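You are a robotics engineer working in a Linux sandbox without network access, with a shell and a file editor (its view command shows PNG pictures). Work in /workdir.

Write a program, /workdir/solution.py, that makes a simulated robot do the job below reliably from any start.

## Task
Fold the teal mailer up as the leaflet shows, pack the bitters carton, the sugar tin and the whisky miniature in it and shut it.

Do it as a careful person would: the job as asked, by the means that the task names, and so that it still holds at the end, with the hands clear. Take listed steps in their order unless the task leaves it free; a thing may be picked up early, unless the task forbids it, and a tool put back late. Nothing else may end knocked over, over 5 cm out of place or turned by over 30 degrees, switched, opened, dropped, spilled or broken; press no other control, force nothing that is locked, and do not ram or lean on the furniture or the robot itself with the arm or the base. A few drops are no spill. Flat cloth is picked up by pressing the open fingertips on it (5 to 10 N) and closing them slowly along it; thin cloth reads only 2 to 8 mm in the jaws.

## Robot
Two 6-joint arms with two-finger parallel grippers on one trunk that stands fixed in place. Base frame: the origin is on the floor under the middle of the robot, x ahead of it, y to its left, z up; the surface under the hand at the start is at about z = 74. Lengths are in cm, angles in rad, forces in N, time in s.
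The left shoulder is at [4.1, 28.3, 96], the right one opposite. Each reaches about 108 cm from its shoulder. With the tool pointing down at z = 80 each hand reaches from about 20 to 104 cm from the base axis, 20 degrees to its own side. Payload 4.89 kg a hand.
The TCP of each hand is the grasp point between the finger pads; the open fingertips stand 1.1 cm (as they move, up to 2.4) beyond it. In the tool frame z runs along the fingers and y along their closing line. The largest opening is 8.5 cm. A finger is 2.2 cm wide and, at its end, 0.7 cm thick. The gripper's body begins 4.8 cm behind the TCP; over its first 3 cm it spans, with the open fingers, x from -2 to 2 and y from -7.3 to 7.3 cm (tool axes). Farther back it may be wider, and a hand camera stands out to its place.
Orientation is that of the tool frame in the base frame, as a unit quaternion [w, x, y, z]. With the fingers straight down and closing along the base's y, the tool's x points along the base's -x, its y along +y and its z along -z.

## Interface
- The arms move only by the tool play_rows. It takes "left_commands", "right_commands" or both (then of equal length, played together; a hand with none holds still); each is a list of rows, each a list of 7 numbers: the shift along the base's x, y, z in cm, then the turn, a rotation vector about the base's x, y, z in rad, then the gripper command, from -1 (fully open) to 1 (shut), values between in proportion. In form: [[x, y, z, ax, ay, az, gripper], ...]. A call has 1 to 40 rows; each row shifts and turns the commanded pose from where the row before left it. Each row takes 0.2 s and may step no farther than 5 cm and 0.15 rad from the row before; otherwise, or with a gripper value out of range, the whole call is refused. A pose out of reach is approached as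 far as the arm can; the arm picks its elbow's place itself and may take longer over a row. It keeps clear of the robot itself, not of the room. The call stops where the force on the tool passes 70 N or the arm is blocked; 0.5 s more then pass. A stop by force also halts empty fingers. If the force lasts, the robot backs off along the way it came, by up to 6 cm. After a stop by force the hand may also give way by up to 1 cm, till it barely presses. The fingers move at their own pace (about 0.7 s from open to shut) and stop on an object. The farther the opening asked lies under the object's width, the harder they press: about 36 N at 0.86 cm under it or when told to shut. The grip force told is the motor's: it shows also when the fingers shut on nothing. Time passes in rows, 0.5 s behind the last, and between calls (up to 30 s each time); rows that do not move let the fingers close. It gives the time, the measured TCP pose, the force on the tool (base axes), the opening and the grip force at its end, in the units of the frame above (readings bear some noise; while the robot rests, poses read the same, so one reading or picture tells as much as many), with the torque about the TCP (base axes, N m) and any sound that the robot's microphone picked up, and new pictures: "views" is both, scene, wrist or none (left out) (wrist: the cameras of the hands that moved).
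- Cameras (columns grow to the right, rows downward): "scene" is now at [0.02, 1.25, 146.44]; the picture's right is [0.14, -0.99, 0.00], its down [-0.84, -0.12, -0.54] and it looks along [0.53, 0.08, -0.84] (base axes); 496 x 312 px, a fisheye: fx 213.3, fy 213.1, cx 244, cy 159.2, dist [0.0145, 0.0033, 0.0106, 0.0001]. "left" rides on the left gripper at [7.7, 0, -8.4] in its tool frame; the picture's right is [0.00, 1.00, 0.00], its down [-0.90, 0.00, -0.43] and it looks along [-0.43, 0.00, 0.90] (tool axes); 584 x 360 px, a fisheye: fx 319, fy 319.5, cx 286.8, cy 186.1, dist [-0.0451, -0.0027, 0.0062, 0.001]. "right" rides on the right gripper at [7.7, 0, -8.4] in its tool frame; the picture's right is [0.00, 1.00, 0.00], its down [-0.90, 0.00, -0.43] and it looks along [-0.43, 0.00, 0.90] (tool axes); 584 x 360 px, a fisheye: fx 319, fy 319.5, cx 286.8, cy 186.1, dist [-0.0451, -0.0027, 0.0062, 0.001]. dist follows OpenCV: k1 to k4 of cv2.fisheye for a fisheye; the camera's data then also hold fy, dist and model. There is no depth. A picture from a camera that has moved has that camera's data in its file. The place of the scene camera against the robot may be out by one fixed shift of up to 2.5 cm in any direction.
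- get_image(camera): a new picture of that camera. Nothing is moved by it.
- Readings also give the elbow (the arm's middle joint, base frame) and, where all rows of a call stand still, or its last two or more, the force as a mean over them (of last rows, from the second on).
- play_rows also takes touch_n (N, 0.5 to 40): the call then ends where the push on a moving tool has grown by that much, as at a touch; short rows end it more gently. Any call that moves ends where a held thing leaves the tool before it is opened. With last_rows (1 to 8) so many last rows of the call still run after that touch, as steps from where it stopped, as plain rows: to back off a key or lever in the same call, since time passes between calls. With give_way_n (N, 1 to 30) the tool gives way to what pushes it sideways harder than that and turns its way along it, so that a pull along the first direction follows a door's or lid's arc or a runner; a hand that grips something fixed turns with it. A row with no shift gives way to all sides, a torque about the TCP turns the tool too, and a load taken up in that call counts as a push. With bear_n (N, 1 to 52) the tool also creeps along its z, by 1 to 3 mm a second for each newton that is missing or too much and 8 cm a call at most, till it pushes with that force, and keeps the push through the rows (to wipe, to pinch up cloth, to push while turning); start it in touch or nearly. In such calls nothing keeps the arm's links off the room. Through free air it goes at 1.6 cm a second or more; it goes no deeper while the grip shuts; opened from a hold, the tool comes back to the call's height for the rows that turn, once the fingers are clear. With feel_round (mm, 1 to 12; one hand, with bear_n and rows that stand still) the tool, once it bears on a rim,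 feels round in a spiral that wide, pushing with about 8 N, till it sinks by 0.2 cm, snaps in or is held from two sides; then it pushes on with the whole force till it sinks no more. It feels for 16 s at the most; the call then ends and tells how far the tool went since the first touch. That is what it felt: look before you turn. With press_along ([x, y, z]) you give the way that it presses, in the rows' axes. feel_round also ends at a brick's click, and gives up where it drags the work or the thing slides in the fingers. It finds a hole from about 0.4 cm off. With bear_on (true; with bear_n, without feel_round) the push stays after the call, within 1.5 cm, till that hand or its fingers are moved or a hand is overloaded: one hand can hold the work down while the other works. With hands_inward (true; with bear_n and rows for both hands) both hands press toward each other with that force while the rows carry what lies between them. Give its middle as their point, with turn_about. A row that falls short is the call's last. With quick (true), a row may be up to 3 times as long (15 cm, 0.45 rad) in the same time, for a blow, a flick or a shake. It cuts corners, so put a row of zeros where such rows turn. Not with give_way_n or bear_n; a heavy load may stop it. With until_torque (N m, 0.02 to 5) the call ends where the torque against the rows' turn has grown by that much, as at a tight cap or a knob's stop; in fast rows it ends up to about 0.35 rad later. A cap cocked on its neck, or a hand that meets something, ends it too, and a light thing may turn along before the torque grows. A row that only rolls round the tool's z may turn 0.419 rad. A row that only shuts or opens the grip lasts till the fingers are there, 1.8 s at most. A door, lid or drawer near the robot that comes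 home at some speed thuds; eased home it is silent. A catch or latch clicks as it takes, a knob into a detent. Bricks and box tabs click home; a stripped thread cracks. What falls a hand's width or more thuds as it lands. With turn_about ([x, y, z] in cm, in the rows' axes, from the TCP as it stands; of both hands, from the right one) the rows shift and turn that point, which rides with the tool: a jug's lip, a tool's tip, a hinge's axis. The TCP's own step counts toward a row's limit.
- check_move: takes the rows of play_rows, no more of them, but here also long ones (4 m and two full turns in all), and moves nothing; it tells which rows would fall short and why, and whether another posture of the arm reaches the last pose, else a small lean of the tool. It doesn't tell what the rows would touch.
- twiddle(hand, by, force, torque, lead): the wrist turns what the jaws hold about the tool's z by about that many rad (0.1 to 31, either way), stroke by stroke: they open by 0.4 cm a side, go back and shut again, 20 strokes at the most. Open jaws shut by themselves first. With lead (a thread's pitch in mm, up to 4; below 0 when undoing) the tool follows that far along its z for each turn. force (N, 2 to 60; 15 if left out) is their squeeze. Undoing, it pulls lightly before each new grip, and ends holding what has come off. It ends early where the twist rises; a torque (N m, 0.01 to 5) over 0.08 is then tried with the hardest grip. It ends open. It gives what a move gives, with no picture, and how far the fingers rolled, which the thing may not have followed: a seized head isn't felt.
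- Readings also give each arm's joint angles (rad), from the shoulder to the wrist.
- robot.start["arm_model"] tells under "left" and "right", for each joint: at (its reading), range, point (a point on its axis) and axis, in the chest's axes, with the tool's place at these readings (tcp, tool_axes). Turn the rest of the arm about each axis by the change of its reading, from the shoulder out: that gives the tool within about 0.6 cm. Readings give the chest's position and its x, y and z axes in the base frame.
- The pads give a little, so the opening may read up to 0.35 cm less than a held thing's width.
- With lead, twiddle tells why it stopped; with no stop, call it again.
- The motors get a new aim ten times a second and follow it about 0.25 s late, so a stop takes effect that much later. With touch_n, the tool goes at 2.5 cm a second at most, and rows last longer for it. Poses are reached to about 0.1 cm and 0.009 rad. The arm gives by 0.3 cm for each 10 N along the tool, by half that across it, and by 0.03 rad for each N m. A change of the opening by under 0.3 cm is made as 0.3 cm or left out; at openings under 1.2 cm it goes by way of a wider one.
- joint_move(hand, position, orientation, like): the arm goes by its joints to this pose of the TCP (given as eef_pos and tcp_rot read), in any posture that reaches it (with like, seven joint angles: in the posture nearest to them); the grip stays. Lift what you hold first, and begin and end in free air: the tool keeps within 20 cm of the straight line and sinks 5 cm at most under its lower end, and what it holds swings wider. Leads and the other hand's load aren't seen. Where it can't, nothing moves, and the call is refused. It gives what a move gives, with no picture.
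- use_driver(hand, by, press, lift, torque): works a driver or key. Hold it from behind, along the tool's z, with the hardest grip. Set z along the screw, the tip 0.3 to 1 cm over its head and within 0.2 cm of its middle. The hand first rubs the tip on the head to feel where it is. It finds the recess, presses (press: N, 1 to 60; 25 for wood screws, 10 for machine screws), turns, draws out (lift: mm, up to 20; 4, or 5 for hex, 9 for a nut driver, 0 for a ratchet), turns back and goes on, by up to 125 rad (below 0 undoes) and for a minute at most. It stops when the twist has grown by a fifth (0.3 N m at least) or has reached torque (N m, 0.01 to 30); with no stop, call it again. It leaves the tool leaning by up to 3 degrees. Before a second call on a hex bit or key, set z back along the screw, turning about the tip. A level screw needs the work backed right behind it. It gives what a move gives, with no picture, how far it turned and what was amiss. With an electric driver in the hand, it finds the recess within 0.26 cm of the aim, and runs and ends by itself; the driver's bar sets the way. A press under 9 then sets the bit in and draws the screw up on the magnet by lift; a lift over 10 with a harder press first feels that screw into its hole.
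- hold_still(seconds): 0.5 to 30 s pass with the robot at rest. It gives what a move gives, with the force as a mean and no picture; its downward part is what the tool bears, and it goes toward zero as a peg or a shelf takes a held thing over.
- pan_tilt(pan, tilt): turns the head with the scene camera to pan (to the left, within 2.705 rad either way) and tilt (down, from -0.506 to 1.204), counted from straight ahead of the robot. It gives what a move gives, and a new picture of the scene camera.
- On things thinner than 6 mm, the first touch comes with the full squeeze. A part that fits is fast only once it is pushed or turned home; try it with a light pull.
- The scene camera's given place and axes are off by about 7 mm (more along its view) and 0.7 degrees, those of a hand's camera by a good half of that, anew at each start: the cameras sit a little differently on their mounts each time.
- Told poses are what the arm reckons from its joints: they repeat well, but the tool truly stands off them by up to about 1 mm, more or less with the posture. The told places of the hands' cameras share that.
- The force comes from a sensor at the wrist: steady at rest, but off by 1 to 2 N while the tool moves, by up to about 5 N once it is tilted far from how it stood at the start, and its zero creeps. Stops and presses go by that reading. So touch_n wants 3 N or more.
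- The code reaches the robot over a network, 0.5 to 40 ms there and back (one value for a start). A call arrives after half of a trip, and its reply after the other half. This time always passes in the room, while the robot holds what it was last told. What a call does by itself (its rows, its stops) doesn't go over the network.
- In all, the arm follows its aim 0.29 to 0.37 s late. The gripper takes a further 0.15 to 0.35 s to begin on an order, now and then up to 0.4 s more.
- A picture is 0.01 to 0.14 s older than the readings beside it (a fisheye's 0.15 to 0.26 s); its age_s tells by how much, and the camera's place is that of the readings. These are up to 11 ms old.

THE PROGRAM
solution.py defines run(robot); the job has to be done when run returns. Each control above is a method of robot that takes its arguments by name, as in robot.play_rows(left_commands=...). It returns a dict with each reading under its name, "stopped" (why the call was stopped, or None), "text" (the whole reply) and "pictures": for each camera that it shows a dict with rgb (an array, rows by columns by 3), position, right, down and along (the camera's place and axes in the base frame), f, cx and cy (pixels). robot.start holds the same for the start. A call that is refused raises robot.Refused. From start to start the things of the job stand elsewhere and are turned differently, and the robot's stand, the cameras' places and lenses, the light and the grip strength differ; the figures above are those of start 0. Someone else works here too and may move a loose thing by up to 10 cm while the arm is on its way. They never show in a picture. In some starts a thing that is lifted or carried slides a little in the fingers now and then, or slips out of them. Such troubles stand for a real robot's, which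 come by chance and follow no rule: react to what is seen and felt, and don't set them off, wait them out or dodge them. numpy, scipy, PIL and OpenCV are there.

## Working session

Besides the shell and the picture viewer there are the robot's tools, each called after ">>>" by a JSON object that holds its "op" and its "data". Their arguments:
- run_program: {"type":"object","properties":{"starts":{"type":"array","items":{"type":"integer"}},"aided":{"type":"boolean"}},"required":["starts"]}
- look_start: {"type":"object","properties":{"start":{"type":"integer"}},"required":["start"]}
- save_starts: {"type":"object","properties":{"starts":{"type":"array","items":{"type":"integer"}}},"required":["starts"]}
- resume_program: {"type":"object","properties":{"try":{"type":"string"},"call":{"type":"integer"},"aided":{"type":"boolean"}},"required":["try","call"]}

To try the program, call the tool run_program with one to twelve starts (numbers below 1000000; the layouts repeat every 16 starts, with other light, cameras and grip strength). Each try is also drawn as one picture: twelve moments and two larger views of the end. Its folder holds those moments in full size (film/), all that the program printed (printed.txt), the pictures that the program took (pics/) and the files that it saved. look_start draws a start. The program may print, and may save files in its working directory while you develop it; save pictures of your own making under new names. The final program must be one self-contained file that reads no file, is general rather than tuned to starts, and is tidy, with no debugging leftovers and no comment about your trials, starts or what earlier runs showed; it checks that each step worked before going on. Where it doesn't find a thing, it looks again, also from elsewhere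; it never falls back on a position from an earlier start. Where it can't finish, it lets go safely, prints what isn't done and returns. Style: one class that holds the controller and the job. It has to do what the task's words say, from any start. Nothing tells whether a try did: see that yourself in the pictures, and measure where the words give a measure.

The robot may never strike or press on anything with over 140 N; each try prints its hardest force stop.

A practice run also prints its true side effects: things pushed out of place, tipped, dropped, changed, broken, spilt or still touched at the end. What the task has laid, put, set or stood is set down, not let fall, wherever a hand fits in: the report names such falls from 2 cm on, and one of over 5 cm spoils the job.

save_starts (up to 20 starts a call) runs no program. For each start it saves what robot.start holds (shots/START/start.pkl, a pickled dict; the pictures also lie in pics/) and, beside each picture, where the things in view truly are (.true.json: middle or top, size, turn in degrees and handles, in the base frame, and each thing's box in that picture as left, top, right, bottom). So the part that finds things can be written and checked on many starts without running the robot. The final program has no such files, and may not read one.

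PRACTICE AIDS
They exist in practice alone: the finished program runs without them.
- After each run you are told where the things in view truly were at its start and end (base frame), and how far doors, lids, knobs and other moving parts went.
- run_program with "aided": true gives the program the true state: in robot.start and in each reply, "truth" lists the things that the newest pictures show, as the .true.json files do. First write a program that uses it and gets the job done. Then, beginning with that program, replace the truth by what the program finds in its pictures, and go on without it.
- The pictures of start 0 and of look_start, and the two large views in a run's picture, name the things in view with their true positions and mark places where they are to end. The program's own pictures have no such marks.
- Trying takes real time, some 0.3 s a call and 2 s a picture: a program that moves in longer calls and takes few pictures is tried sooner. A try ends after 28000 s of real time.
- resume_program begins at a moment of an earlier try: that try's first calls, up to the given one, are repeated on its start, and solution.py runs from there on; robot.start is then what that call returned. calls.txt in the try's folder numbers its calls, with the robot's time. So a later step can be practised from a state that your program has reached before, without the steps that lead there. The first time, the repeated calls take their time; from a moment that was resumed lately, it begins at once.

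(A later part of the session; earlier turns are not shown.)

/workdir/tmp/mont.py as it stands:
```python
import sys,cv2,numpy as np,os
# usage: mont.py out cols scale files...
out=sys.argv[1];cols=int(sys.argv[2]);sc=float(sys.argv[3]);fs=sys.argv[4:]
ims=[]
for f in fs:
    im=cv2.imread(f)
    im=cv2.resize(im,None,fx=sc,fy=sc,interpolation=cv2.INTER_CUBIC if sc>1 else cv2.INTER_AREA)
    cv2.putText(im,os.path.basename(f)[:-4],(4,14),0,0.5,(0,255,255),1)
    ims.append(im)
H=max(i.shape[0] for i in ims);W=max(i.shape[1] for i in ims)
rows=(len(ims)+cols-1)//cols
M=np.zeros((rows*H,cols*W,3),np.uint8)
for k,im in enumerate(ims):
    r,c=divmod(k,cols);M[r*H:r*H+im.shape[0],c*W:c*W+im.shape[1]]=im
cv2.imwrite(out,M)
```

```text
truly, at the start (base frame, cm): teal mailer middle [57.1, 5.6, 74.1], turned -101.0 degrees; bitters carton middle [73.3, -25.9, 74.9], turned 167.0 degrees; teal mailer inside top [57.5, 5.5, 74.3], turned -101.0 degrees; sugar tin middle [86.7, -13.8, 74.9], turned 35.0 degrees; whisky miniature middle [71.7, 34.9, 75.0], turned 3.0 degrees; teal mailer left inner wall middle [60.8, 25.0, 74.1], turned to 0.0 degrees (shut 90.0, open 0.0); teal mailer left wall top middle [60.1, 21.5, 74.1], turned to 0.0 degrees (shut 90.0, open 0.0); teal mailer left outer wall middle [59.5, 18.0, 74.1], turned to -0.0 degrees (shut 90.0, open 0.0); teal mailer left back ear middle [67.9, 15.3, 74.1], turned to 0.0 degrees (shut 90.0, open 0.0); teal mailer right inner wall middle [53.4, -13.8, 74.1], turned to 0.0 degrees (shut 90.0, open 0.0); teal mailer right wall top middle [54.1, -10.3, 74.1], turned to 0.0 degrees (shut 90.0, open 0.0); teal mailer left lid wing middle [76.4, 12.7, 74.1], turned to 0.0 degrees (shut 90.0, open 0.0); teal mailer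 left front ear middle [50.6, 18.5, 74.1], turned to -0.0 degrees (shut 90.0, open 0.0); teal mailer right back ear middle [63.6, -7.3, 74.1], turned to 0.0 degrees (shut 90.0, open 0.0); teal mailer right outer wall middle [54.8, -6.8, 74.1], turned to -0.0 degrees (shut 90.0, open 0.0); teal mailer right lid wing middle [72.5, -8.1, 74.1], turned to 0.0 degrees (shut 90.0, open 0.0)
truly, at the end (base frame, cm): teal mailer left wall top middle [55.8, 9.0, 80.6], turned to 92.6 degrees (shut 90.0, open 0.0); teal mailer right wall top middle [56.6, -9.0, 80.6], turned to 92.2 degrees (shut 90.0, open 0.0); teal mailer right lid wing middle [56.6, -8.2, 78.1], turned to 89.1 degrees (shut 90.0, open 0.0); teal mailer left lid wing middle [55.9, 8.2, 78.1], turned to 89.3 degrees (shut 90.0, open 0.0); teal mailer left outer wall middle [55.8, 9.4, 77.4], turned to 89.6 degrees (shut 90.0, open 0.0); teal mailer right outer wall middle [56.6, -9.3, 77.4], turned to 89.6 degrees (shut 90.0, open 0.0); teal mailer right inner wall middle [56.6, -8.6, 77.4], turned to 87.1 degrees (shut 90.0, open 0.0); teal mailer left inner wall middle [55.8, 8.6, 77.4], turned to 86.8 degrees (shut 90.0, open 0.0); teal mailer lid middle [56.2, 0.0, 80.5], turned to 90.4 degrees (shut 90.0, open 0.0); teal mailer front wall middle [50.5, -0.2, 77.4], turned to 89.3 degrees (shut 90.0, open 0.0); teal mailer back wall middle [61.8, 0.2, 77.4], turned to 91.1 degrees (shut 90.0, open 0.0)
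truly, parts that move: teal mailer left inner wall turns from 90 (shut) to 0 (open) degrees: 0 at the start, 0 to 105.7 on the way, 86.8 at the end; teal mailer left wall top turns from 90 (shut) to 0 (open) degrees: 0 at the start, -0.3 to 99 on the way, 92.6 at the end; teal mailer left outer wall turns from 90 (shut) to 0 (open) degrees: -0 at the start, -0.1 to 90.4 on the way, 89.6 at the end; teal mailer left back ear turns from 90 (shut) to 0 (open) degrees: 0 at the start, -33.2 to 147.7 on the way, 89.5 at the end; teal mailer right inner wall turns from 90 (shut) to 0 (open) degrees: 0 at the start, 0 to 109.1 on the way, 87.1 at the end; teal mailer right wall top turns from 90 (shut) to 0 (open) degrees: 0 at the start, -0.9 to 98.9 on the way, 92.2 at the end; teal mailer left lid wing turns from 90 (shut) to 0 (open) degrees: 0 at the start, 0 to 151.9 on the way, 89.3 at the end; teal mailer left front ear turns from 90 (shut) to 0 (open) degrees: -0 at the start, -19.6 to 153.9 on the way, 89.5 at the end
The mailer is folded, packed and shut.

start 44: the program ran to its end; ended at 544 s after 258 calls; force stops 0; side effects: none; picture: runs/057_start44/film.png
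truly, at the start (base frame, cm): teal mailer middle [62.6, 1.9, 74.1], turned -9.0 degrees; bitters carton middle [80.4, -14.1, 74.9], turned 38.0 degrees; teal mailer inside top [62.6, 2.3, 74.3], turned -9.0 degrees; sugar tin middle [51.0, -18.5, 74.9], turned -56.0 degrees; whisky miniature middle [53.6, 35.9, 75.0], turned 160.0 degrees; teal mailer tuck flap middle [66.8, 27.6, 74.1], turned to -0.0 degrees (shut 90.0, open 0.0); teal mailer lid middle [65.5, 19.3, 74.1], turned to -0.0 degrees (shut 90.0, open 0.0); teal mailer left lid wing middle [55.0, 21.1, 74.1], turned to 0.0 degrees (shut 90.0, open 0.0); teal mailer right front ear middle [72.5, -8.6, 74.1], turned to -0.0 degrees (shut 90.0, open 0.0); teal mailer front wall middle [61.1, -6.8, 74.1], turned to 0.0 degrees (shut 90.0, open 0.0); teal mailer back wall middle [64.0, 10.7, 74.1], turned to -0.0 degrees (shut 90.0, open 0.0); teal mailer right lid wing middle [75.9, 17.6, 74.1], turned to 0.0 degrees (shut 90.0, open 0.0); teal mailer left back ear middle [52.7, 12.5, 74.1], turned to 0.0 degrees (shut 90.0, open 0.0); teal mailer right back ear middle [75.3, 8.7, 74.1], turned to 0.0 degrees (shut 90.0, open 0.0); teal mailer left front ear middle [49.8, -4.8, 74.1], turned to -0.0 degrees (shut 90.0, open 0.0); teal mailer right outer wall middle [75.0, -0.1, 74.1], turned to -0.0 degrees (shut 90.0, open 0.0)
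truly, at the end (base frame, cm): teal mailer middle [54.5, -0.1, 74.1], turned -88.0 degrees; bitters carton middle [71.9, -32.0, 74.9], turned 0.0 degrees; teal mailer inside top [54.9, -0.1, 74.3], turned -88.0 degrees; sugar tin middle [50.7, -37.0, 74.9], turned -57.0 degrees; whisky miniature middle [53.6, 35.9, 75.0], turned 160.0 degrees; teal mailer left lid wing middle [60.4, 10.7, 86.1], turned to 1.0 degrees (shut 90.0, open 0.0); teal mailer right lid wing middle [61.0, -10.5, 86.1], turned to -0.4 degrees (shut 90.0, open 0.0); teal mailer tuck flap middle [61.2, 0.1, 94.5], turned to 0.4 degrees (shut 90.0, open 0.0); teal mailer right wall top middle [54.8, -9.1, 80.6], turned to 93.0 degrees (shut 90.0, open 0.0); teal mailer lid middle [60.7, 0.1, 86.1], turned to -1.4 degrees (shut 90.0, open 0.0); teal mailer right front ear middle [51.6, -9.2, 77.3], turned to 89.5 degrees (shut 90.0, open 0.0); teal mailer right outer wall middle [54.8, -9.4, 77.4], turned to 89.6 degrees (shut 90.0, open 0.0); teal mailer left front ear middle [51.1, 8.9, 77.3], turned to 88.9 degrees (shut 90.0, open 0.0); teal mailer right inner wall middle [54.7, -8.7, 77.4], turned to 86.3 degrees (shut 90.0, open 0.0); teal mailer left back ear middle [57.5, 9.2, 77.3], turned to 85.7 degrees (shut 90.0, open 0.0); teal mailer right back ear middle [58.0, -9.0, 77.4], turned to 89.5 degrees (shut 90.0, open 0.0)
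truly, parts that move: teal mailer tuck flap turns from 90 (shut) to 0 (open) degrees: -0 at the start, -0 to 0.6 on the way, 0.4 at the end; teal mailer lid turns from 90 (shut) to 0 (open) degrees: -0 at the start, -1.5 to 8.4 on the way, -1.4 at the end; teal mailer left lid wing turns from 90 (shut) to 0 (open) degrees: 0 at the start, 0 to 1.4 on the way, 1 at the end; teal mailer right front ear turns from 90 (shut) to 0 (open) degrees: -0 at the start, -14.7 to 153.8 on the way, 89.5 at the end; teal mailer front wall turns from 90 (shut) to 0 (open) degrees: 0 at the start, -3.4 to 142.1 on the way, 89.9 at the end; teal mailer back wall turns from 90 (shut) to 0 (open) degrees: -0 at the start, -0.5 to 149.7 on the way, 88 at the end; teal mailer right lid wing turns from 90 (shut) to 0 (open) degrees: 0 at the start, -0.4 to 0.4 on the way, -0.4 at the end; teal mailer left back ear turns from 90 (shut) to 0 (open) degrees: 0 at the start, -33.3 to 147.4 on the way, 85.7 at the end
Not done: fold the right wall and lock it; fold the left wall and lock it; pack the bitters carton; pack the sugar tin; pack the whisky miniature; fold the left wing in; fold the right wing in; shut the lid.

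start 45: the program ran to its end; ended at 612 s after 317 calls; force stops 1, the hardest at 70 N; side effects: none; picture: runs/057_start45/film.png
truly, at the start (base frame, cm): teal mailer middle [57.0, -16.6, 74.1], turned -64.0 degrees; bitters carton middle [81.8, -30.2, 74.9], turned 150.0 degrees; teal mailer inside top [57.4, -16.5, 74.3], turned -64.0 degrees; sugar tin middle [57.6, -45.5, 74.9], turned 173.0 degrees; whisky miniature middle [72.7, 19.4, 75.0], turned 134.0 degrees; teal mailer right inner wall middle [65.8, -34.3, 74.1], turned to 0.0 degrees (shut 90.0, open 0.0); teal mailer left back ear middle [59.8, -2.4, 74.1], turned to 0.0 degrees (shut 90.0, open 0.0); teal mailer left lid wing middle [68.2, 0.7, 74.1], turned to 0.0 degrees (shut 90.0, open 0.0); teal mailer right wall top middle [64.2, -31.1, 74.1], turned to 0.0 degrees (shut 90.0, open 0.0); teal mailer left inner wall middle [48.3, 1.0, 74.1], turned to 0.0 degrees (shut 90.0, open 0.0); teal mailer left wall top middle [49.9, -2.1, 74.1], turned to 0.0 degrees (shut 90.0, open 0.0); teal mailer right outer wall middle [62.6, -27.9, 74.1], turned to -0.0 degrees (shut 90.0, open 0.0); teal mailer left outer wall middle [51.4, -5.4, 74.1], turned to -0.0 degrees (shut 90.0, open 0.0); teal mailer right front ear middle [54.3, -30.8, 74.1], turned to -0.0 degrees (shut 90.0, open 0.0); teal mailer right back ear middle [70.0, -23.1, 74.1], turned to 0.0 degrees (shut 90.0, open 0.0); teal mailer lid middle [72.9, -8.8, 74.1], turned to -0.0 degrees (shut 90.0, open 0.0)
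truly, at the end (base frame, cm): teal mailer left wall top middle [55.4, 9.1, 80.6], turned to 92.7 degrees (shut 90.0, open 0.0); teal mailer right wall top middle [55.8, -8.9, 80.6], turned to 92.2 degrees (shut 90.0, open 0.0); teal mailer left lid wing middle [55.5, 8.3, 78.2], turned to 89.1 degrees (shut 90.0, open 0.0); teal mailer right lid wing middle [55.8, -8.2, 78.2], turned to 89.0 degrees (shut 90.0, open 0.0); teal mailer left outer wall middle [55.4, 9.4, 77.4], turned to 89.6 degrees (shut 90.0, open 0.0); teal mailer right outer wall middle [55.8, -9.3, 77.4], turned to 89.6 degrees (shut 90.0, open 0.0); teal mailer left inner wall middle [55.5, 8.7, 77.4], turned to 86.7 degrees (shut 90.0, open 0.0); teal mailer right inner wall middle [55.8, -8.6, 77.4], turned to 87.2 degrees (shut 90.0, open 0.0); teal mailer lid middle [55.7, 0.1, 80.6], turned to 89.4 degrees (shut 90.0, open 0.0); teal mailer tuck flap middle [50.2, 0.0, 77.6], turned to 90.2 degrees (shut 90.0, open 0.0); teal mailer front wall middle [49.9, 0.0, 77.4], turned to 89.2 degrees (shut 90.0, open 0.0); teal mailer back wall middle [61.2, 0.2, 77.4], turned to 91.2 degrees (shut 90.0, open 0.0)
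truly, parts that move: teal mailer right inner wall turns from 90 (shut) to 0 (open) degrees: 0 at the start, 0 to 108.5 on the way, 87.2 at the end; teal mailer left back ear turns from 90 (shut) to 0 (open) degrees: 0 at the start, -32.3 to 146.1 on the way, 89.5 at the end; teal mailer left lid wing turns from 90 (shut) to 0 (open) degrees: 0 at the start, 0 to 152.5 on the way, 89.1 at the end; teal mailer right wall top turns from 90 (shut) to 0 (open) degrees: 0 at the start, -0.8 to 98.1 on the way, 92.2 at the end; teal mailer left inner wall turns from 90 (shut) to 0 (open) degrees: 0 at the start, 0 to 105.9 on the way, 86.7 at the end; teal mailer left wall top turns from 90 (shut) to 0 (open) degrees: 0 at the start, -0.4 to 99.3 on the way, 92.7 at the end; teal mailer right outer wall turns from 90 (shut) to 0 (open) degrees: -0 at the start, -0 to 90.4 on the way, 89.6 at the end; teal mailer left outer wall turns from 90 (shut) to 0 (open) degrees: -0 at the start, -0.1 to 90.4 on the way, 89.6 at the end
Letting go: stopped in row 12 (left hand): the force on the tool passed its limit at 70 N (the readings are from after the stop); the commanded pose is now the measured one
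The mailer is folded, packed and shut.

start 46: the program ran to its end; ended at 633 s after 319 calls; force stops 0; side effects: none; picture: runs/057_start46/film.png
truly, at the start (base frame, cm): teal mailer middle [61.2, -1.7, 74.1], turned -114.0 degrees; bitters carton middle [57.6, -31.5, 74.9], turned 154.0 degrees; teal mailer inside top [61.5, -1.9, 74.3], turned -114.0 degrees; sugar tin middle [49.0, -43.7, 74.9], turned 85.0 degrees; whisky miniature middle [49.0, 31.5, 75.0], turned -107.0 degrees; teal mailer left front ear middle [58.0, 12.4, 74.1], turned to -0.0 degrees (shut 90.0, open 0.0); teal mailer left outer wall middle [66.4, 9.8, 74.1], turned to -0.0 degrees (shut 90.0, open 0.0); teal mailer left wall top middle [67.9, 13.0, 74.1], turned to 0.0 degrees (shut 90.0, open 0.0); teal mailer right inner wall middle [53.0, -19.6, 74.1], turned to 0.0 degrees (shut 90.0, open 0.0); teal mailer front wall middle [53.1, 2.0, 74.1], turned to 0.0 degrees (shut 90.0, open 0.0); teal mailer left inner wall middle [69.3, 16.2, 74.1], turned to 0.0 degrees (shut 90.0, open 0.0); teal mailer right wall top middle [54.5, -16.4, 74.1], turned to 0.0 degrees (shut 90.0, open 0.0); teal mailer left back ear middle [73.9, 5.1, 74.1], turned to 0.0 degrees (shut 90.0, open 0.0); teal mailer back wall middle [69.3, -5.4, 74.1], turned to -0.0 degrees (shut 90.0, open 0.0); teal mailer right back ear middle [64.4, -15.8, 74.1], turned to 0.0 degrees (shut 90.0, open 0.0); teal mailer right outer wall middle [55.9, -13.2, 74.1], turned to -0.0 degrees (shut 90.0, open 0.0)
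truly, at the end (base frame, cm): teal mailer left wall top middle [55.7, 9.1, 80.6], turned to 92.9 degrees (shut 90.0, open 0.0); teal mailer right wall top middle [56.0, -8.9, 80.6], turned to 92.3 degrees (shut 90.0, open 0.0); teal mailer left lid wing middle [55.7, 8.4, 78.2], turned to 89.0 degrees (shut 90.0, open 0.0); teal mailer right lid wing middle [56.0, -8.1, 78.1], turned to 89.0 degrees (shut 90.0, open 0.0); teal mailer left outer wall middle [55.7, 9.5, 77.4], turned to 89.6 degrees (shut 90.0, open 0.0); teal mailer right outer wall middle [56.0, -9.2, 77.4], turned to 89.6 degrees (shut 90.0, open 0.0); teal mailer left inner wall middle [55.7, 8.8, 77.4], turned to 86.5 degrees (shut 90.0, open 0.0); teal mailer right inner wall middle [56.0, -8.5, 77.4], turned to 87.1 degrees (shut 90.0, open 0.0); teal mailer lid middle [55.9, 0.1, 80.6], turned to 89.9 degrees (shut 90.0, open 0.0); teal mailer front wall middle [50.1, 0.0, 77.4], turned to 89.2 degrees (shut 90.0, open 0.0); teal mailer back wall middle [61.4, 0.2, 77.4], turned to 91.1 degrees (shut 90.0, open 0.0)
truly, parts that move: teal mailer left front ear turns from 90 (shut) to 0 (open) degrees: -0 at the start, -21.6 to 154.1 on the way, 89.6 at the end; teal mailer left outer wall turns from 90 (shut) to 0 (open) degrees: -0 at the start, -0 to 90.4 on the way, 89.6 at the end; teal mailer left wall top turns from 90 (shut) to 0 (open) degrees: 0 at the start, -0.5 to 99 on the way, 92.9 at the end; teal mailer right inner wall turns from 90 (shut) to 0 (open) degrees: 0 at the start, 0 to 107.5 on the way, 87.1 at the end; teal mailer front wall turns from 90 (shut) to 0 (open) degrees: 0 at the start, -3.6 to 144.3 on the way, 89.2 at the end; teal mailer left inner wall turns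 from 90 (shut) to 0 (open) degrees: 0 at the start, 0 to 106.8 on the way, 86.5 at the end; teal mailer right wall top turns from 90 (shut) to 0 (open) degrees: 0 at the start, -0.8 to 98.4 on the way, 92.3 at the end; teal mailer left back ear turns from 90 (shut) to 0 (open) degrees: 0 at the start, -31.8 to 148.2 on the way, 89.5 at the end
The mailer is folded, packed and shut.

start 47: the program ran to its end; ended at 614 s after 301 calls; force stops 0; side effects: none; picture: runs/057_start47/film.png
truly, at the start (base frame, cm): teal mailer middle [68.1, 1.7, 74.1], turned -74.0 degrees; bitters carton middle [59.4, -38.2, 74.9], turned 48.0 degrees; teal mailer inside top [68.4, 1.8, 74.3], turned -74.0 degrees; sugar tin middle [59.2, -25.2, 74.9], turned -96.0 degrees; whisky miniature middle [59.6, 35.5, 75.0], turned 91.0 degrees; teal mailer left front ear middle [56.4, 10.3, 74.1], turned to -0.0 degrees (shut 90.0, open 0.0); teal mailer left wall top middle [63.6, 17.3, 74.1], turned to 0.0 degrees (shut 90.0, open 0.0); teal mailer left outer wall middle [64.6, 13.8, 74.1], turned to -0.0 degrees (shut 90.0, open 0.0); teal mailer left inner wall middle [62.6, 20.7, 74.1], turned to 0.0 degrees (shut 90.0, open 0.0); teal mailer right inner wall middle [73.5, -17.2, 74.1], turned to 0.0 degrees (shut 90.0, open 0.0); teal mailer front wall middle [59.5, -0.8, 74.1], turned to 0.0 degrees (shut 90.0, open 0.0); teal mailer right wall top middle [72.6, -13.8, 74.1], turned to 0.0 degrees (shut 90.0, open 0.0); teal mailer left back ear middle [73.3, 15.2, 74.1], turned to 0.0 degrees (shut 90.0, open 0.0); teal mailer right front ear middle [62.8, -11.8, 74.1], turned to -0.0 degrees (shut 90.0, open 0.0); teal mailer right outer wall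 middle [71.6, -10.4, 74.1], turned to -0.0 degrees (shut 90.0, open 0.0); teal mailer back wall middle [76.6, 4.2, 74.1], turned to -0.0 degrees (shut 90.0, open 0.0)
truly, at the end (base frame, cm): teal mailer left wall top middle [55.6, 8.9, 80.6], turned to 92.4 degrees (shut 90.0, open 0.0); teal mailer right wall top middle [55.8, -9.1, 80.6], turned to 91.7 degrees (shut 90.0, open 0.0); teal mailer left lid wing middle [55.6, 8.1, 78.1], turned to 89.1 degrees (shut 90.0, open 0.0); teal mailer right lid wing middle [55.8, -8.4, 78.1], turned to 89.1 degrees (shut 90.0, open 0.0); teal mailer left outer wall middle [55.6, 9.2, 77.4], turned to 89.6 degrees (shut 90.0, open 0.0); teal mailer right outer wall middle [55.8, -9.5, 77.4], turned to 89.6 degrees (shut 90.0, open 0.0); teal mailer left inner wall middle [55.6, 8.5, 77.4], turned to 86.9 degrees (shut 90.0, open 0.0); teal mailer right inner wall middle [55.8, -8.8, 77.4], turned to 87.6 degrees (shut 90.0, open 0.0); teal mailer lid middle [55.7, -0.1, 80.5], turned to 90.2 degrees (shut 90.0, open 0.0); teal mailer front wall middle [50.0, -0.2, 77.4], turned to 89.2 degrees (shut 90.0, open 0.0); teal mailer back wall middle [61.2, -0.1, 77.4], turned to 91.1 degrees (shut 90.0, open 0.0)
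truly, parts that move: teal mailer left front ear turns from 90 (shut) to 0 (open) degrees: -0 at the start, -19.2 to 151.8 on the way, 89.5 at the end; teal mailer left wall top turns from 90 (shut) to 0 (open) degrees: 0 at the start, -0.3 to 98.5 on the way, 92.4 at the end; teal mailer left outer wall turns from 90 (shut) to 0 (open) degrees: -0 at the start, -0 to 90.4 on the way, 89.6 at the end; teal mailer left inner wall turns from 90 (shut) to 0 (open) degrees: 0 at the start, 0 to 109.6 on the way, 86.9 at the end; teal mailer right inner wall turns from 90 (shut) to 0 (open) degrees: 0 at the start, 0 to 109.3 on the way, 87.6 at the end; teal mailer front wall turns from 90 (shut) to 0 (open) degrees: 0 at the start, -3.6 to 143.4 on the way, 89.2 at the end; teal mailer right wall top turns from 90 (shut) to 0 (open) degrees: 0 at the start, -0.8 to 98.2 on the way, 91.7 at the end; teal mailer left back ear turns from 90 (shut) to 0 (open) degrees: 0 at the start, -32.2 to 145 on the way, 89.5 at the end
The mailer is folded, packed and shut.

start 48: the program ran to its end; ended at 605 s after 304 calls; force stops 0; side effects: none; picture: runs/057_start48/film.png
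truly, at the start (base frame, cm): teal mailer middle [60.6, 5.2, 74.1], turned -81.0 degrees; bitters carton middle [70.7, -33.0, 74.9], turned -9.0 degrees; teal mailer inside top [61.0, 5.3, 74.3], turned -81.0 degrees; sugar tin middle [56.6, -27.0, 74.9], turned -95.0 degrees; whisky miniature middle [75.1, 43.9, 75.0], turned 24.0 degrees; teal mailer right inner wall middle [63.6, -14.3, 74.1], turned to 0.0 degrees (shut 90.0, open 0.0); teal mailer right front ear middle [53.7, -7.5, 74.1], turned to -0.0 degrees (shut 90.0, open 0.0); teal mailer right wall top middle [63.0, -10.8, 74.1], turned to 0.0 degrees (shut 90.0, open 0.0); teal mailer right outer wall middle [62.5, -7.2, 74.1], turned to -0.0 degrees (shut 90.0, open 0.0); teal mailer left outer wall middle [58.8, 17.7, 74.1], turned to -0.0 degrees (shut 90.0, open 0.0); teal mailer left wall top middle [58.2, 21.2, 74.1], turned to 0.0 degrees (shut 90.0, open 0.0); teal mailer left inner wall middle [57.7, 24.7, 74.1], turned to 0.0 degrees (shut 90.0, open 0.0); teal mailer left back ear middle [67.6, 17.9, 74.1], turned to 0.0 degrees (shut 90.0, open 0.0); teal mailer left front ear middle [50.2, 15.3, 74.1], turned to -0.0 degrees (shut 90.0, open 0.0); teal mailer front wall middle [51.9, 3.9, 74.1], turned to 0.0 degrees (shut 90.0, open 0.0); teal mailer right back ear middle [71.0, -4.8, 74.1], turned to 0.0 degrees (shut 90.0, open 0.0)
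truly, at the end (base frame, cm): teal mailer right wall top middle [56.3, -8.9, 80.6], turned to 92.4 degrees (shut 90.0, open 0.0); teal mailer left wall top middle [56.0, 9.1, 80.6], turned to 92.8 degrees (shut 90.0, open 0.0); teal mailer right lid wing middle [56.4, -8.1, 78.1], turned to 89.1 degrees (shut 90.0, open 0.0); teal mailer left lid wing middle [56.1, 8.4, 78.1], turned to 89.1 degrees (shut 90.0, open 0.0); teal mailer right outer wall middle [56.3, -9.2, 77.4], turned to 89.6 degrees (shut 90.0, open 0.0); teal mailer left outer wall middle [56.0, 9.5, 77.4], turned to 89.6 degrees (shut 90.0, open 0.0); teal mailer right inner wall middle [56.3, -8.5, 77.4], turned to 87.0 degrees (shut 90.0, open 0.0); teal mailer left inner wall middle [56.0, 8.8, 77.4], turned to 86.6 degrees (shut 90.0, open 0.0); teal mailer lid middle [56.2, 0.1, 80.5], turned to 90.2 degrees (shut 90.0, open 0.0); teal mailer front wall middle [50.5, 0.0, 77.4], turned to 89.3 degrees (shut 90.0, open 0.0); teal mailer back wall middle [61.8, 0.2, 77.4], turned to 91.1 degrees (shut 90.0, open 0.0)
truly, parts that move: teal mailer right inner wall turns from 90 (shut) to 0 (open) degrees: 0 at the start, 0 to 107.6 on the way, 87 at the end; teal mailer right front ear turns from 90 (shut) to 0 (open) degrees: -0 at the start, -19.7 to 153.3 on the way, 89.5 at the end; teal mailer right wall top turns from 90 (shut) to 0 (open) degrees: 0 at the start, -0.8 to 98.3 on the way, 92.4 at the end; teal mailer right outer wall turns from 90 (shut) to 0 (open) degrees: -0 at the start, -0 to 90.4 on the way, 89.6 at the end; teal mailer left outer wall turns from 90 (shut) to 0 (open) degrees: -0 at the start, -0 to 90.4 on the way, 89.6 at the end; teal mailer left wall top turns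 from 90 (shut) to 0 (open) degrees: 0 at the start, -0.4 to 99.3 on the way, 92.8 at the end; teal mailer left inner wall turns from 90 (shut) to 0 (open) degrees: 0 at the start, 0 to 108.8 on the way, 86.6 at the end; teal mailer left back ear turns from 90 (shut) to 0 (open) degrees: 0 at the start, -32.4 to 147.8 on the way, 89.5 at the end
The mailer is folded, packed and shut.

start 49: the program ran to its end; ended at 609 s after 306 calls; force stops 0; side effects: none; picture: runs/057_start49/film.png
truly, at the start (base frame, cm): teal mailer middle [74.2, -13.7, 74.1], turned -63.0 degrees; bitters carton middle [75.3, -45.9, 74.9], turned -174.0 degrees; teal mailer inside top [74.5, -13.5, 74.3], turned -63.0 degrees; sugar tin middle [64.2, -47.2, 74.9], turned 134.0 degrees; whisky miniature middle [84.8, 33.4, 75.0], turned -11.0 degrees; teal mailer left inner wall middle [65.3, 4.0, 74.1], turned to 0.0 degrees (shut 90.0, open 0.0); teal mailer left wall top middle [66.9, 0.8, 74.1], turned to 0.0 degrees (shut 90.0, open 0.0); teal mailer left outer wall middle [68.5, -2.4, 74.1], turned to -0.0 degrees (shut 90.0, open 0.0); teal mailer left front ear middle [61.2, -7.3, 74.1], turned to -0.0 degrees (shut 90.0, open 0.0); teal mailer left back ear middle [76.8, 0.6, 74.1], turned to 0.0 degrees (shut 90.0, open 0.0); teal mailer right front ear middle [71.5, -27.9, 74.1], turned to -0.0 degrees (shut 90.0, open 0.0); teal mailer left lid wing middle [85.2, 3.8, 74.1], turned to 0.0 degrees (shut 90.0, open 0.0); teal mailer front wall middle [66.3, -17.6, 74.1], turned to 0.0 degrees (shut 90.0, open 0.0)
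truly, at the end (base frame, cm): teal mailer left wall top middle [65.6, 9.1, 80.6], turned to 92.6 degrees (shut 90.0, open 0.0); teal mailer right wall top middle [66.0, -9.0, 80.6], turned to 91.6 degrees (shut 90.0, open 0.0); teal mailer left lid wing middle [65.7, 8.3, 78.2], turned to 89.0 degrees (shut 90.0, open 0.0); teal mailer right lid wing middle [66.0, -8.2, 78.2], turned to 89.3 degrees (shut 90.0, open 0.0); teal mailer left outer wall middle [65.6, 9.4, 77.4], turned to 89.6 degrees (shut 90.0, open 0.0); teal mailer right outer wall middle [66.0, -9.3, 77.4], turned to 89.6 degrees (shut 90.0, open 0.0); teal mailer left inner wall middle [65.6, 8.7, 77.4], turned to 86.8 degrees (shut 90.0, open 0.0); teal mailer right inner wall middle [66.0, -8.6, 77.4], turned to 87.8 degrees (shut 90.0, open 0.0); teal mailer lid middle [65.8, 0.1, 80.6], turned to 89.7 degrees (shut 90.0, open 0.0); teal mailer tuck flap middle [60.4, -0.1, 77.6], turned to 90.0 degrees (shut 90.0, open 0.0); teal mailer front wall middle [60.1, -0.1, 77.4], turned to 89.2 degrees (shut 90.0, open 0.0); teal mailer back wall middle [71.4, 0.2, 77.4], turned to 91.1 degrees (shut 90.0, open 0.0)
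truly, parts that move: teal mailer left inner wall turns from 90 (shut) to 0 (open) degrees: 0 at the start, -0.3 to 107.4 on the way, 86.8 at the end; teal mailer left wall top turns from 90 (shut) to 0 (open) degrees: 0 at the start, -0.3 to 98.5 on the way, 92.6 at the end; teal mailer left outer wall turns from 90 (shut) to 0 (open) degrees: -0 at the start, -0 to 90.4 on the way, 89.6 at the end; teal mailer left front ear turns from 90 (shut) to 0 (open) degrees: -0 at the start, -19 to 152.9 on the way, 89.5 at the end; teal mailer left back ear turns from 90 (shut) to 0 (open) degrees: 0 at the start, -32.6 to 145.8 on the way, 89.5 at the end; teal mailer right front ear turns from 90 (shut) to 0 (open) degrees: -0 at the start, -19 to 148.6 on the way, 89.5 at the end; teal mailer left lid wing turns from 90 (shut) to 0 (open) degrees: 0 at the start, 0 to 151.4 on the way, 89 at the end; teal mailer front wall turns from 90 (shut) to 0 (open) degrees: 0 at the start, -3.7 to 143.3 on the way, 89.2 at the end
The mailer is folded, packed and shut.

start 50: the program ran to its end; ended at 633 s after 319 calls; force stops 0; side effects: none; picture: runs/057_start50/film.png
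truly, at the start (base frame, cm): teal mailer middle [77.2, -2.3, 74.1], turned -23.0 degrees; bitters carton middle [67.3, -33.2, 74.9], turned 158.0 degrees; teal mailer inside top [77.4, -1.9, 74.3], turned -23.0 degrees; sugar tin middle [66.2, -21.1, 74.9], turned 107.0 degrees; whisky miniature middle [73.9, 34.9, 75.0], turned 73.0 degrees; teal mailer front wall middle [73.8, -10.5, 74.1], turned to 0.0 degrees (shut 90.0, open 0.0); teal mailer left front ear middle [63.2, -5.9, 74.1], turned to -0.0 degrees (shut 90.0, open 0.0); teal mailer right front ear middle [84.4, -14.8, 74.1], turned to -0.0 degrees (shut 90.0, open 0.0); teal mailer left inner wall middle [59.0, 5.3, 74.1], turned to -0.0 degrees (shut 90.0, open 0.0); teal mailer left lid wing middle [74.3, 18.1, 74.1], turned to 0.0 degrees (shut 90.0, open 0.0); teal mailer left back ear middle [70.0, 10.2, 74.1], turned to 0.0 degrees (shut 90.0, open 0.0); teal mailer left wall top middle [62.3, 4.0, 74.1], turned to -0.0 degrees (shut 90.0, open 0.0); teal mailer left outer wall middle [65.6, 2.6, 74.1], turned to -0.0 degrees (shut 90.0, open 0.0); teal mailer right outer wall middle [88.8, -7.2, 74.1], turned to -0.0 degrees (shut 90.0, open 0.0); teal mailer right wall top middle [92.1, -8.6, 74.1], turned to 0.0 degrees (shut 90.0, open 0.0)
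truly, at the end (base frame, cm): teal mailer left wall top middle [65.2, 9.1, 80.6], turned to 92.7 degrees (shut 90.0, open 0.0); teal mailer right wall top middle [65.4, -8.9, 80.7], turned to 90.4 degrees (shut 90.0, open 0.0); teal mailer left lid wing middle [65.3, 8.3, 78.2], turned to 89.0 degrees (shut 90.0, open 0.0); teal mailer right lid wing middle [65.5, -8.1, 78.2], turned to 89.0 degrees (shut 90.0, open 0.0); teal mailer left outer wall middle [65.2, 9.5, 77.4], turned to 89.6 degrees (shut 90.0, open 0.0); teal mailer right outer wall middle [65.4, -9.2, 77.4], turned to 89.6 degrees (shut 90.0, open 0.0); teal mailer left inner wall middle [65.2, 8.7, 77.4], turned to 86.7 degrees (shut 90.0, open 0.0); teal mailer right inner wall middle [65.4, -8.5, 77.4], turned to 89.0 degrees (shut 90.0, open 0.0); teal mailer lid middle [65.3, 0.1, 80.6], turned to 89.7 degrees (shut 90.0, open 0.0); teal mailer tuck flap middle [59.9, 0.0, 77.6], turned to 90.0 degrees (shut 90.0, open 0.0); teal mailer front wall middle [59.6, 0.0, 77.4], turned to 89.2 degrees (shut 90.0, open 0.0); teal mailer back wall middle [70.9, 0.2, 77.4], turned to 91.1 degrees (shut 90.0, open 0.0)
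truly, parts that move: teal mailer front wall turns from 90 (shut) to 0 (open) degrees: 0 at the start, -3.7 to 142.7 on the way, 89.2 at the end; teal mailer left front ear turns from 90 (shut) to 0 (open) degrees: -0 at the start, -17.3 to 153.3 on the way, 89.5 at the end; teal mailer right front ear turns from 90 (shut) to 0 (open) degrees: -0 at the start, -17.3 to 147.9 on the way, 89.5 at the end; teal mailer left inner wall turns from 90 (shut) to 0 (open) degrees: -0 at the start, -0 to 106.5 on the way, 86.7 at the end; teal mailer left lid wing turns from 90 (shut) to 0 (open) degrees: 0 at the start, 0 to 149.7 on the way, 89 at the end; teal mailer left back ear turns from 90 (shut) to 0 (open) degrees: 0 at the start, -33.3 to 145 on the way, 89.5 at the end; teal mailer left wall top turns from 90 (shut) to 0 (open) degrees: -0 at the start, -0.3 to 98.7 on the way, 92.7 at the end; teal mailer left outer wall turns from 90 (shut) to 0 (open) degrees: -0 at the start, -0 to 90.4 on the way, 89.6 at the end
The mailer is folded, packed and shut.

start 52: the program ran to its end; ended at 731 s after 367 calls; force stops 1, the hardest at 70 N; side effects: none; picture: runs/057_start52/film.png
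truly, at the start (base frame, cm): teal mailer middle [68.3, -12.7, 74.1], turned 120.0 degrees; bitters carton middle [74.3, -41.1, 74.9], turned 12.0 degrees; teal mailer inside top [68.0, -12.9, 74.3], turned 120.0 degrees; sugar tin middle [61.6, -54.1, 74.9], turned -148.0 degrees; whisky miniature middle [79.8, 23.2, 75.0], turned -35.0 degrees; teal mailer right inner wall middle [58.3, 4.3, 74.1], turned to 0.0 degrees (shut 90.0, open 0.0); teal mailer left lid wing middle [58.4, -30.8, 74.1], turned to 0.0 degrees (shut 90.0, open 0.0); teal mailer right wall top middle [60.1, 1.2, 74.1], turned to 0.0 degrees (shut 90.0, open 0.0); teal mailer right outer wall middle [61.9, -1.8, 74.1], turned to -0.0 degrees (shut 90.0, open 0.0); teal mailer left back ear middle [66.5, -27.1, 74.1], turned to 0.0 degrees (shut 90.0, open 0.0); teal mailer right front ear middle [70.1, 1.6, 74.1], turned to -0.0 degrees (shut 90.0, open 0.0); teal mailer right back ear middle [54.9, -7.2, 74.1], turned to 0.0 degrees (shut 90.0, open 0.0); teal mailer tuck flap middle [45.8, -25.9, 74.1], turned to -0.0 degrees (shut 90.0, open 0.0); teal mailer lid middle [53.1, -21.6, 74.1], turned to -0.0 degrees (shut 90.0, open 0.0); teal mailer left inner wall middle [78.3, -29.7, 74.1], turned to 0.0 degrees (shut 90.0, open 0.0); teal mailer left wall top middle [76.5, -26.7, 74.1], turned to 0.0 degrees (shut 90.0, open 0.0)
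truly, at the end (base frame, cm): teal mailer left wall top middle [60.4, 9.5, 80.6], turned to 92.8 degrees (shut 90.0, open 0.0); teal mailer right wall top middle [60.6, -8.5, 80.7], turned to 89.2 degrees (shut 90.0, open 0.0); teal mailer left lid wing middle [60.4, 8.7, 78.1], turned to 89.1 degrees (shut 90.0, open 0.0); teal mailer right lid wing middle [60.6, -7.8, 78.1], turned to 89.1 degrees (shut 90.0, open 0.0); teal mailer left outer wall middle [60.4, 9.8, 77.4], turned to 89.6 degrees (shut 90.0, open 0.0); teal mailer right outer wall middle [60.6, -8.9, 77.4], turned to 89.6 degrees (shut 90.0, open 0.0); teal mailer right inner wall middle [60.6, -8.2, 77.5], turned to 90.1 degrees (shut 90.0, open 0.0); teal mailer left inner wall middle [60.4, 9.1, 77.4], turned to 86.6 degrees (shut 90.0, open 0.0); teal mailer lid middle [60.5, 0.5, 80.5], turned to 90.4 degrees (shut 90.0, open 0.0); teal mailer front wall middle [54.8, 0.4, 77.4], turned to 89.2 degrees (shut 90.0, open 0.0); teal mailer back wall middle [66.0, 0.5, 77.4], turned to 91.2 degrees (shut 90.0, open 0.0)
truly, parts that move: teal mailer right inner wall turns from 90 (shut) to 0 (open) degrees: 0 at the start, 0 to 109.8 on the way, 90.1 at the end; teal mailer left lid wing turns from 90 (shut) to 0 (open) degrees: 0 at the start, 0 to 152.5 on the way, 89.1 at the end; teal mailer right wall top turns from 90 (shut) to 0 (open) degrees: 0 at the start, -0.8 to 93.8 on the way, 89.2 at the end; teal mailer right outer wall turns from 90 (shut) to 0 (open) degrees: -0 at the start, -0 to 90.4 on the way, 89.6 at the end; teal mailer left back ear turns from 90 (shut) to 0 (open) degrees: 0 at the start, -32.1 to 146.4 on the way, 89.5 at the end; teal mailer right front ear turns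 from 90 (shut) to 0 (open) degrees: -0 at the start, -18.1 to 150.1 on the way, 89.5 at the end; teal mailer right back ear turns from 90 (shut) to 0 (open) degrees: 0 at the start, -32.9 to 146.5 on the way, 89.5 at the end; teal mailer tuck flap turns from 90 (shut) to 0 (open) degrees: -0 at the start, -0 to 127.6 on the way, 89.2 at the end
Letting go: stopped in row 5 (right hand): the force on the tool passed its limit at 70 N (the readings are from after the stop); the commanded pose is now the measured one
The mailer is folded, packed and shut.
```

```bash
cd /workdir && cmp solution.py dev/solution_057.py && echo same
fmt(){ awk -v a=$2 -v b=$3 '$1>=a&&$1<=b{t=$2-p; printf "%s:%s ", $1,($4=="get_image"?"i":($4=="hold_still"?"h":sprintf("%.1f",t)))} {p=$2} END{print ""}' runs/$1/calls.txt; }
echo 44; fmt 057_start44 150 258; echo 45; fmt 057_start45 17 110; echo 52; fmt 057_start52 40 75
```

```text
same
44
150:4.5 151:0.9 152:3.1 153:3.1 154:1.9 155:3.3 156:1.5 157:2.1 158:3.3 159:1.9 160:4.5 161:5.0 162:1.1 163:3.1 164:0.9 165:1.5 166:3.5 167:2.6 168:0.9 169:2.7 170:1.3 171:1.9 172:3.1 173:3.5 174:2.6 175:0.9 176:2.7 177:1.3 178:1.7 179:3.1 180:3.5 181:2.6 182:0.9 183:2.7 184:1.3 185:1.7 186:1.9 187:1.3 188:1.3 189:3.7 190:i 191:i 192:i 193:3.6 194:4.4 195:0.9 196:1.7 197:2.1 198:3.1 199:3.5 200:2.6 201:0.9 202:2.7 203:1.3 204:1.9 205:3.1 206:3.5 207:2.6 208:0.9 209:2.7 210:1.3 211:1.7 212:3.8 213:3.5 214:2.6 215:0.9 216:2.7 217:1.3 218:1.7 219:0.9 220:1.5 221:1.3 222:3.7 223:i 224:i 225:i 226:3.4 227:3.9 228:0.9 229:1.7 230:2.1 231:3.1 232:3.5 233:2.6 234:0.9 235:2.7 236:1.3 237:1.9 238:3.1 239:3.5 240:2.6 241:0.9 242:2.7 243:1.3 244:1.7 245:3.1 246:3.5 247:2.6 248:0.9 249:2.7 250:1.3 251:1.7 252:0.9 253:1.5 254:1.3 255:3.7 256:i 257:i 258:i 
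45
17:4.8 18:i 19:1.8 20:i 21:1.8 22:2.0 23:1.9 24:1.0 25:2.0 26:1.8 27:1.2 28:1.6 29:4.0 30:i 31:i 32:i 33:4.7 34:1.8 35:2.9 36:0.8 37:3.2 38:0.8 39:3.2 40:4.0 41:i 42:i 43:i 44:4.9 45:1.8 46:1.8 47:0.9 48:0.8 49:4.0 50:i 51:i 52:i 53:5.1 54:2.2 55:1.6 56:3.0 57:1.2 58:1.4 59:8.7 60:1.2 61:2.4 62:1.4 63:6.2 64:0.9 65:1.4 66:2.2 67:3.4 68:8.6 69:2.8 70:1.4 71:4.2 72:i 73:i 74:i 75:4.0 76:1.8 77:1.8 78:0.9 79:0.8 80:4.0 81:i 82:i 83:i 84:4.8 85:1.4 86:1.4 87:7.2 88:h 89:3.0 90:2.4 91:4.0 92:i 93:i 94:i 95:3.5 96:4.0 97:2.0 98:0.8 99:2.6 100:4.0 101:h 102:3.0 103:3.1 104:4.0 105:h 106:2.2 107:1.0 108:0.8 109:1.2 110:1.2 
52
40:1.7 41:4.1 42:i 43:i 44:i 45:4.8 46:1.9 47:3.1 48:1.1 49:5.2 50:i 51:i 52:i 53:5.4 54:1.9 55:3.1 56:1.1 57:4.3 58:i 59:i 60:i 61:4.7 62:1.9 63:1.5 64:0.8 65:3.3 66:0.9 67:3.3 68:4.5 69:i 70:i 71:i 72:5.0 73:1.9 74:3.1 75:1.0 
```

```bash
cd /workdir && python tmp/mont.py tmp/m.png 2 1.0 $(ls runs/057_start44/pics/*_right.png | tail -1) $(ls runs/057_start44/pics/*_left.png | tail -1)
```

```text
(no output)
```

View /workdir/tmp/m.png

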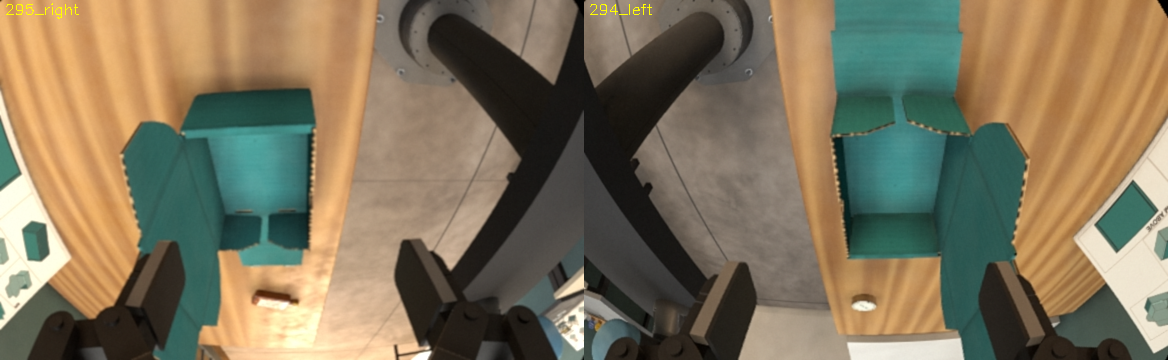

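```bash
cd /workdir && cat > solution.py <<'E'
def tail(r):
    T={t['name']:t for t in r.get('truth') or []}
    print([l[:170] for l in r['text'].splitlines() if any(w in l for w in ('heard','stopped','sound'))],r['right_eef_pos'],r['right_contact_force'],r['right_grip_width'],[(k[12:],v['now']) for k,v in T.items() if 'right' in k and 'wall' in k and 'now' in v])
def run(robot):
    tail(robot.start)
    tail(robot.play_rows(left_commands=[[0,0,0,0,0,0,1]],views='both'))
    tail(robot.hold_still(seconds=1))
E
grep -h "heard" runs/04[89]_start*/log.txt | sed 's/^\[[0-9]*\] //' | cut -c1-60 | sort | uniq -c | sort -rn | head; grep -h -A1 "heard" runs/04[89]_start*/log.txt | grep -o "\] \(out\|foot\|pressed\|over\):" | sort | uniq -c
```

```text
     24 ! heard: click, click
     21 ] foot:
      1 ] out:
      2 ] pressed:
```

>>> {"op": "resume_program", "data": {"try": "057_start44", "call": 163, "aided": true}}

```text
start 44: the program ran to its end; ended at 355 s after 2 calls; force stops 0; side effects: wj gift front is still touched; picture: runs/058_start44/film.png
truly, at the start (base frame, cm): teal mailer middle [62.6, 1.9, 74.1], turned -9.0 degrees; bitters carton middle [80.4, -14.1, 74.9], turned 38.0 degrees; teal mailer inside top [62.6, 2.3, 74.3], turned -9.0 degrees; sugar tin middle [51.0, -18.5, 74.9], turned -56.0 degrees; whisky miniature middle [53.6, 35.9, 75.0], turned 160.0 degrees; teal mailer tuck flap middle [66.8, 27.6, 74.1], turned to -0.0 degrees (shut 90.0, open 0.0); teal mailer lid middle [65.5, 19.3, 74.1], turned to -0.0 degrees (shut 90.0, open 0.0); teal mailer left lid wing middle [55.0, 21.1, 74.1], turned to 0.0 degrees (shut 90.0, open 0.0); teal mailer right front ear middle [72.5, -8.6, 74.1], turned to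 -0.0 degrees (shut 90.0, open 0.0); teal mailer front wall middle [61.1, -6.8, 74.1], turned to 0.0 degrees (shut 90.0, open 0.0); teal mailer back wall middle [64.0, 10.7, 74.1], turned to -0.0 degrees (shut 90.0, open 0.0); teal mailer right lid wing middle [75.9, 17.6, 74.1], turned to 0.0 degrees (shut 90.0, open 0.0); teal mailer left back ear middle [52.7, 12.5, 74.1], turned to 0.0 degrees (shut 90.0, open 0.0); teal mailer right back ear middle [75.3, 8.7, 74.1], turned to 0.0 degrees (shut 90.0, open 0.0); teal mailer left front ear middle [49.8, -4.8, 74.1], turned to -0.0 degrees (shut 90.0, open 0.0); teal mailer right outer wall middle [75.0, -0.1, 74.1], turned to -0.0 degrees (shut 90.0, open 0.0)
truly, at the end (base frame, cm): teal mailer middle [54.7, -0.2, 74.2], turned -90.0 degrees; bitters carton middle [71.9, -32.0, 74.9], turned 0.0 degrees; teal mailer inside top [55.1, -0.2, 74.3], turned -90.0 degrees; sugar tin middle [50.7, -37.0, 74.9], turned -57.0 degrees; whisky miniature middle [53.6, 35.9, 75.0], turned 160.0 degrees; teal mailer right inner wall middle [54.7, -8.9, 77.6], turned to 99.0 degrees (shut 90.0, open 0.0); teal mailer right outer wall middle [54.7, -9.6, 77.4], turned to 89.6 degrees (shut 90.0, open 0.0); teal mailer right wall top middle [54.7, -9.3, 80.7], turned to 80.3 degrees (shut 90.0, open 0.0); teal mailer right front ear middle [51.5, -9.3, 77.3], turned to 89.5 degrees (shut 90.0, open 0.0); teal mailer right back ear middle [58.0, -9.2, 77.4], turned to 89.5 degrees (shut 90.0, open 0.0); teal mailer front wall middle [49.0, -0.3, 77.4], turned to 89.4 degrees (shut 90.0, open 0.0); teal mailer left front ear middle [51.5, 8.8, 77.3], turned to 89.0 degrees (shut 90.0, open 0.0); teal mailer left back ear middle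 [57.9, 8.9, 77.4], turned to 85.9 degrees (shut 90.0, open 0.0); teal mailer back wall middle [60.4, -0.2, 77.4], turned to 87.8 degrees (shut 90.0, open 0.0); teal mailer left outer wall middle [54.6, 12.4, 74.2], turned to 0.7 degrees (shut 90.0, open 0.0); teal mailer lid middle [60.7, -0.2, 86.1], turned to 0.4 degrees (shut 90.0, open 0.0)
truly, parts that move: teal mailer tuck flap turns from 90 (shut) to 0 (open) degrees: -0 at the start, -0 to 0.6 on the way, 0.5 at the end; teal mailer lid turns from 90 (shut) to 0 (open) degrees: -0 at the start, -0 to 8.4 on the way, 0.4 at the end; teal mailer left lid wing turns from 90 (shut) to 0 (open) degrees: 0 at the start, 0 to 1.4 on the way, 1.2 at the end; teal mailer right front ear turns from 90 (shut) to 0 (open) degrees: -0 at the start, -14.7 to 153.8 on the way, 89.5 at the end; teal mailer front wall turns from 90 (shut) to 0 (open) degrees: 0 at the start, -3.4 to 142.1 on the way, 89.4 at the end; teal mailer back wall turns from 90 (shut) to 0 (open) degrees: -0 at the start, -0.5 to 149.7 on the way, 87.8 at the end; teal mailer right lid wing turns from 90 (shut) to 0 (open) degrees: 0 at the start, 0 to 0.4 on the way, 0.4 at the end; teal mailer left back ear turns from 90 (shut) to 0 (open) degrees: 0 at the start, -33.3 to 147.4 on the way, 85.9 at the end
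['stopped in row 12 (right hand): the held thing left the tool; the commanded pose is now the measured one'] [54.57, -9.28, 78.63] [0.7, 0.1, -0.2] 1.64 [('right inner wall', 99.9), ('right outer wall', 89.6), ('right wall top', 79.4)]
[] [54.55, -9.25, 78.61] [0.8, 0.2, -0.2] 1.64 [('right inner wall', 99.0), ('right outer wall', 89.6), ('right wall top', 80.3)]
['heard: click, click'] [54.55, -9.25, 78.61] [0.8, 0.3, 0.1] 1.64 [('right inner wall', 99.0), ('right outer wall', 89.6), ('right wall top', 80.3)]
```

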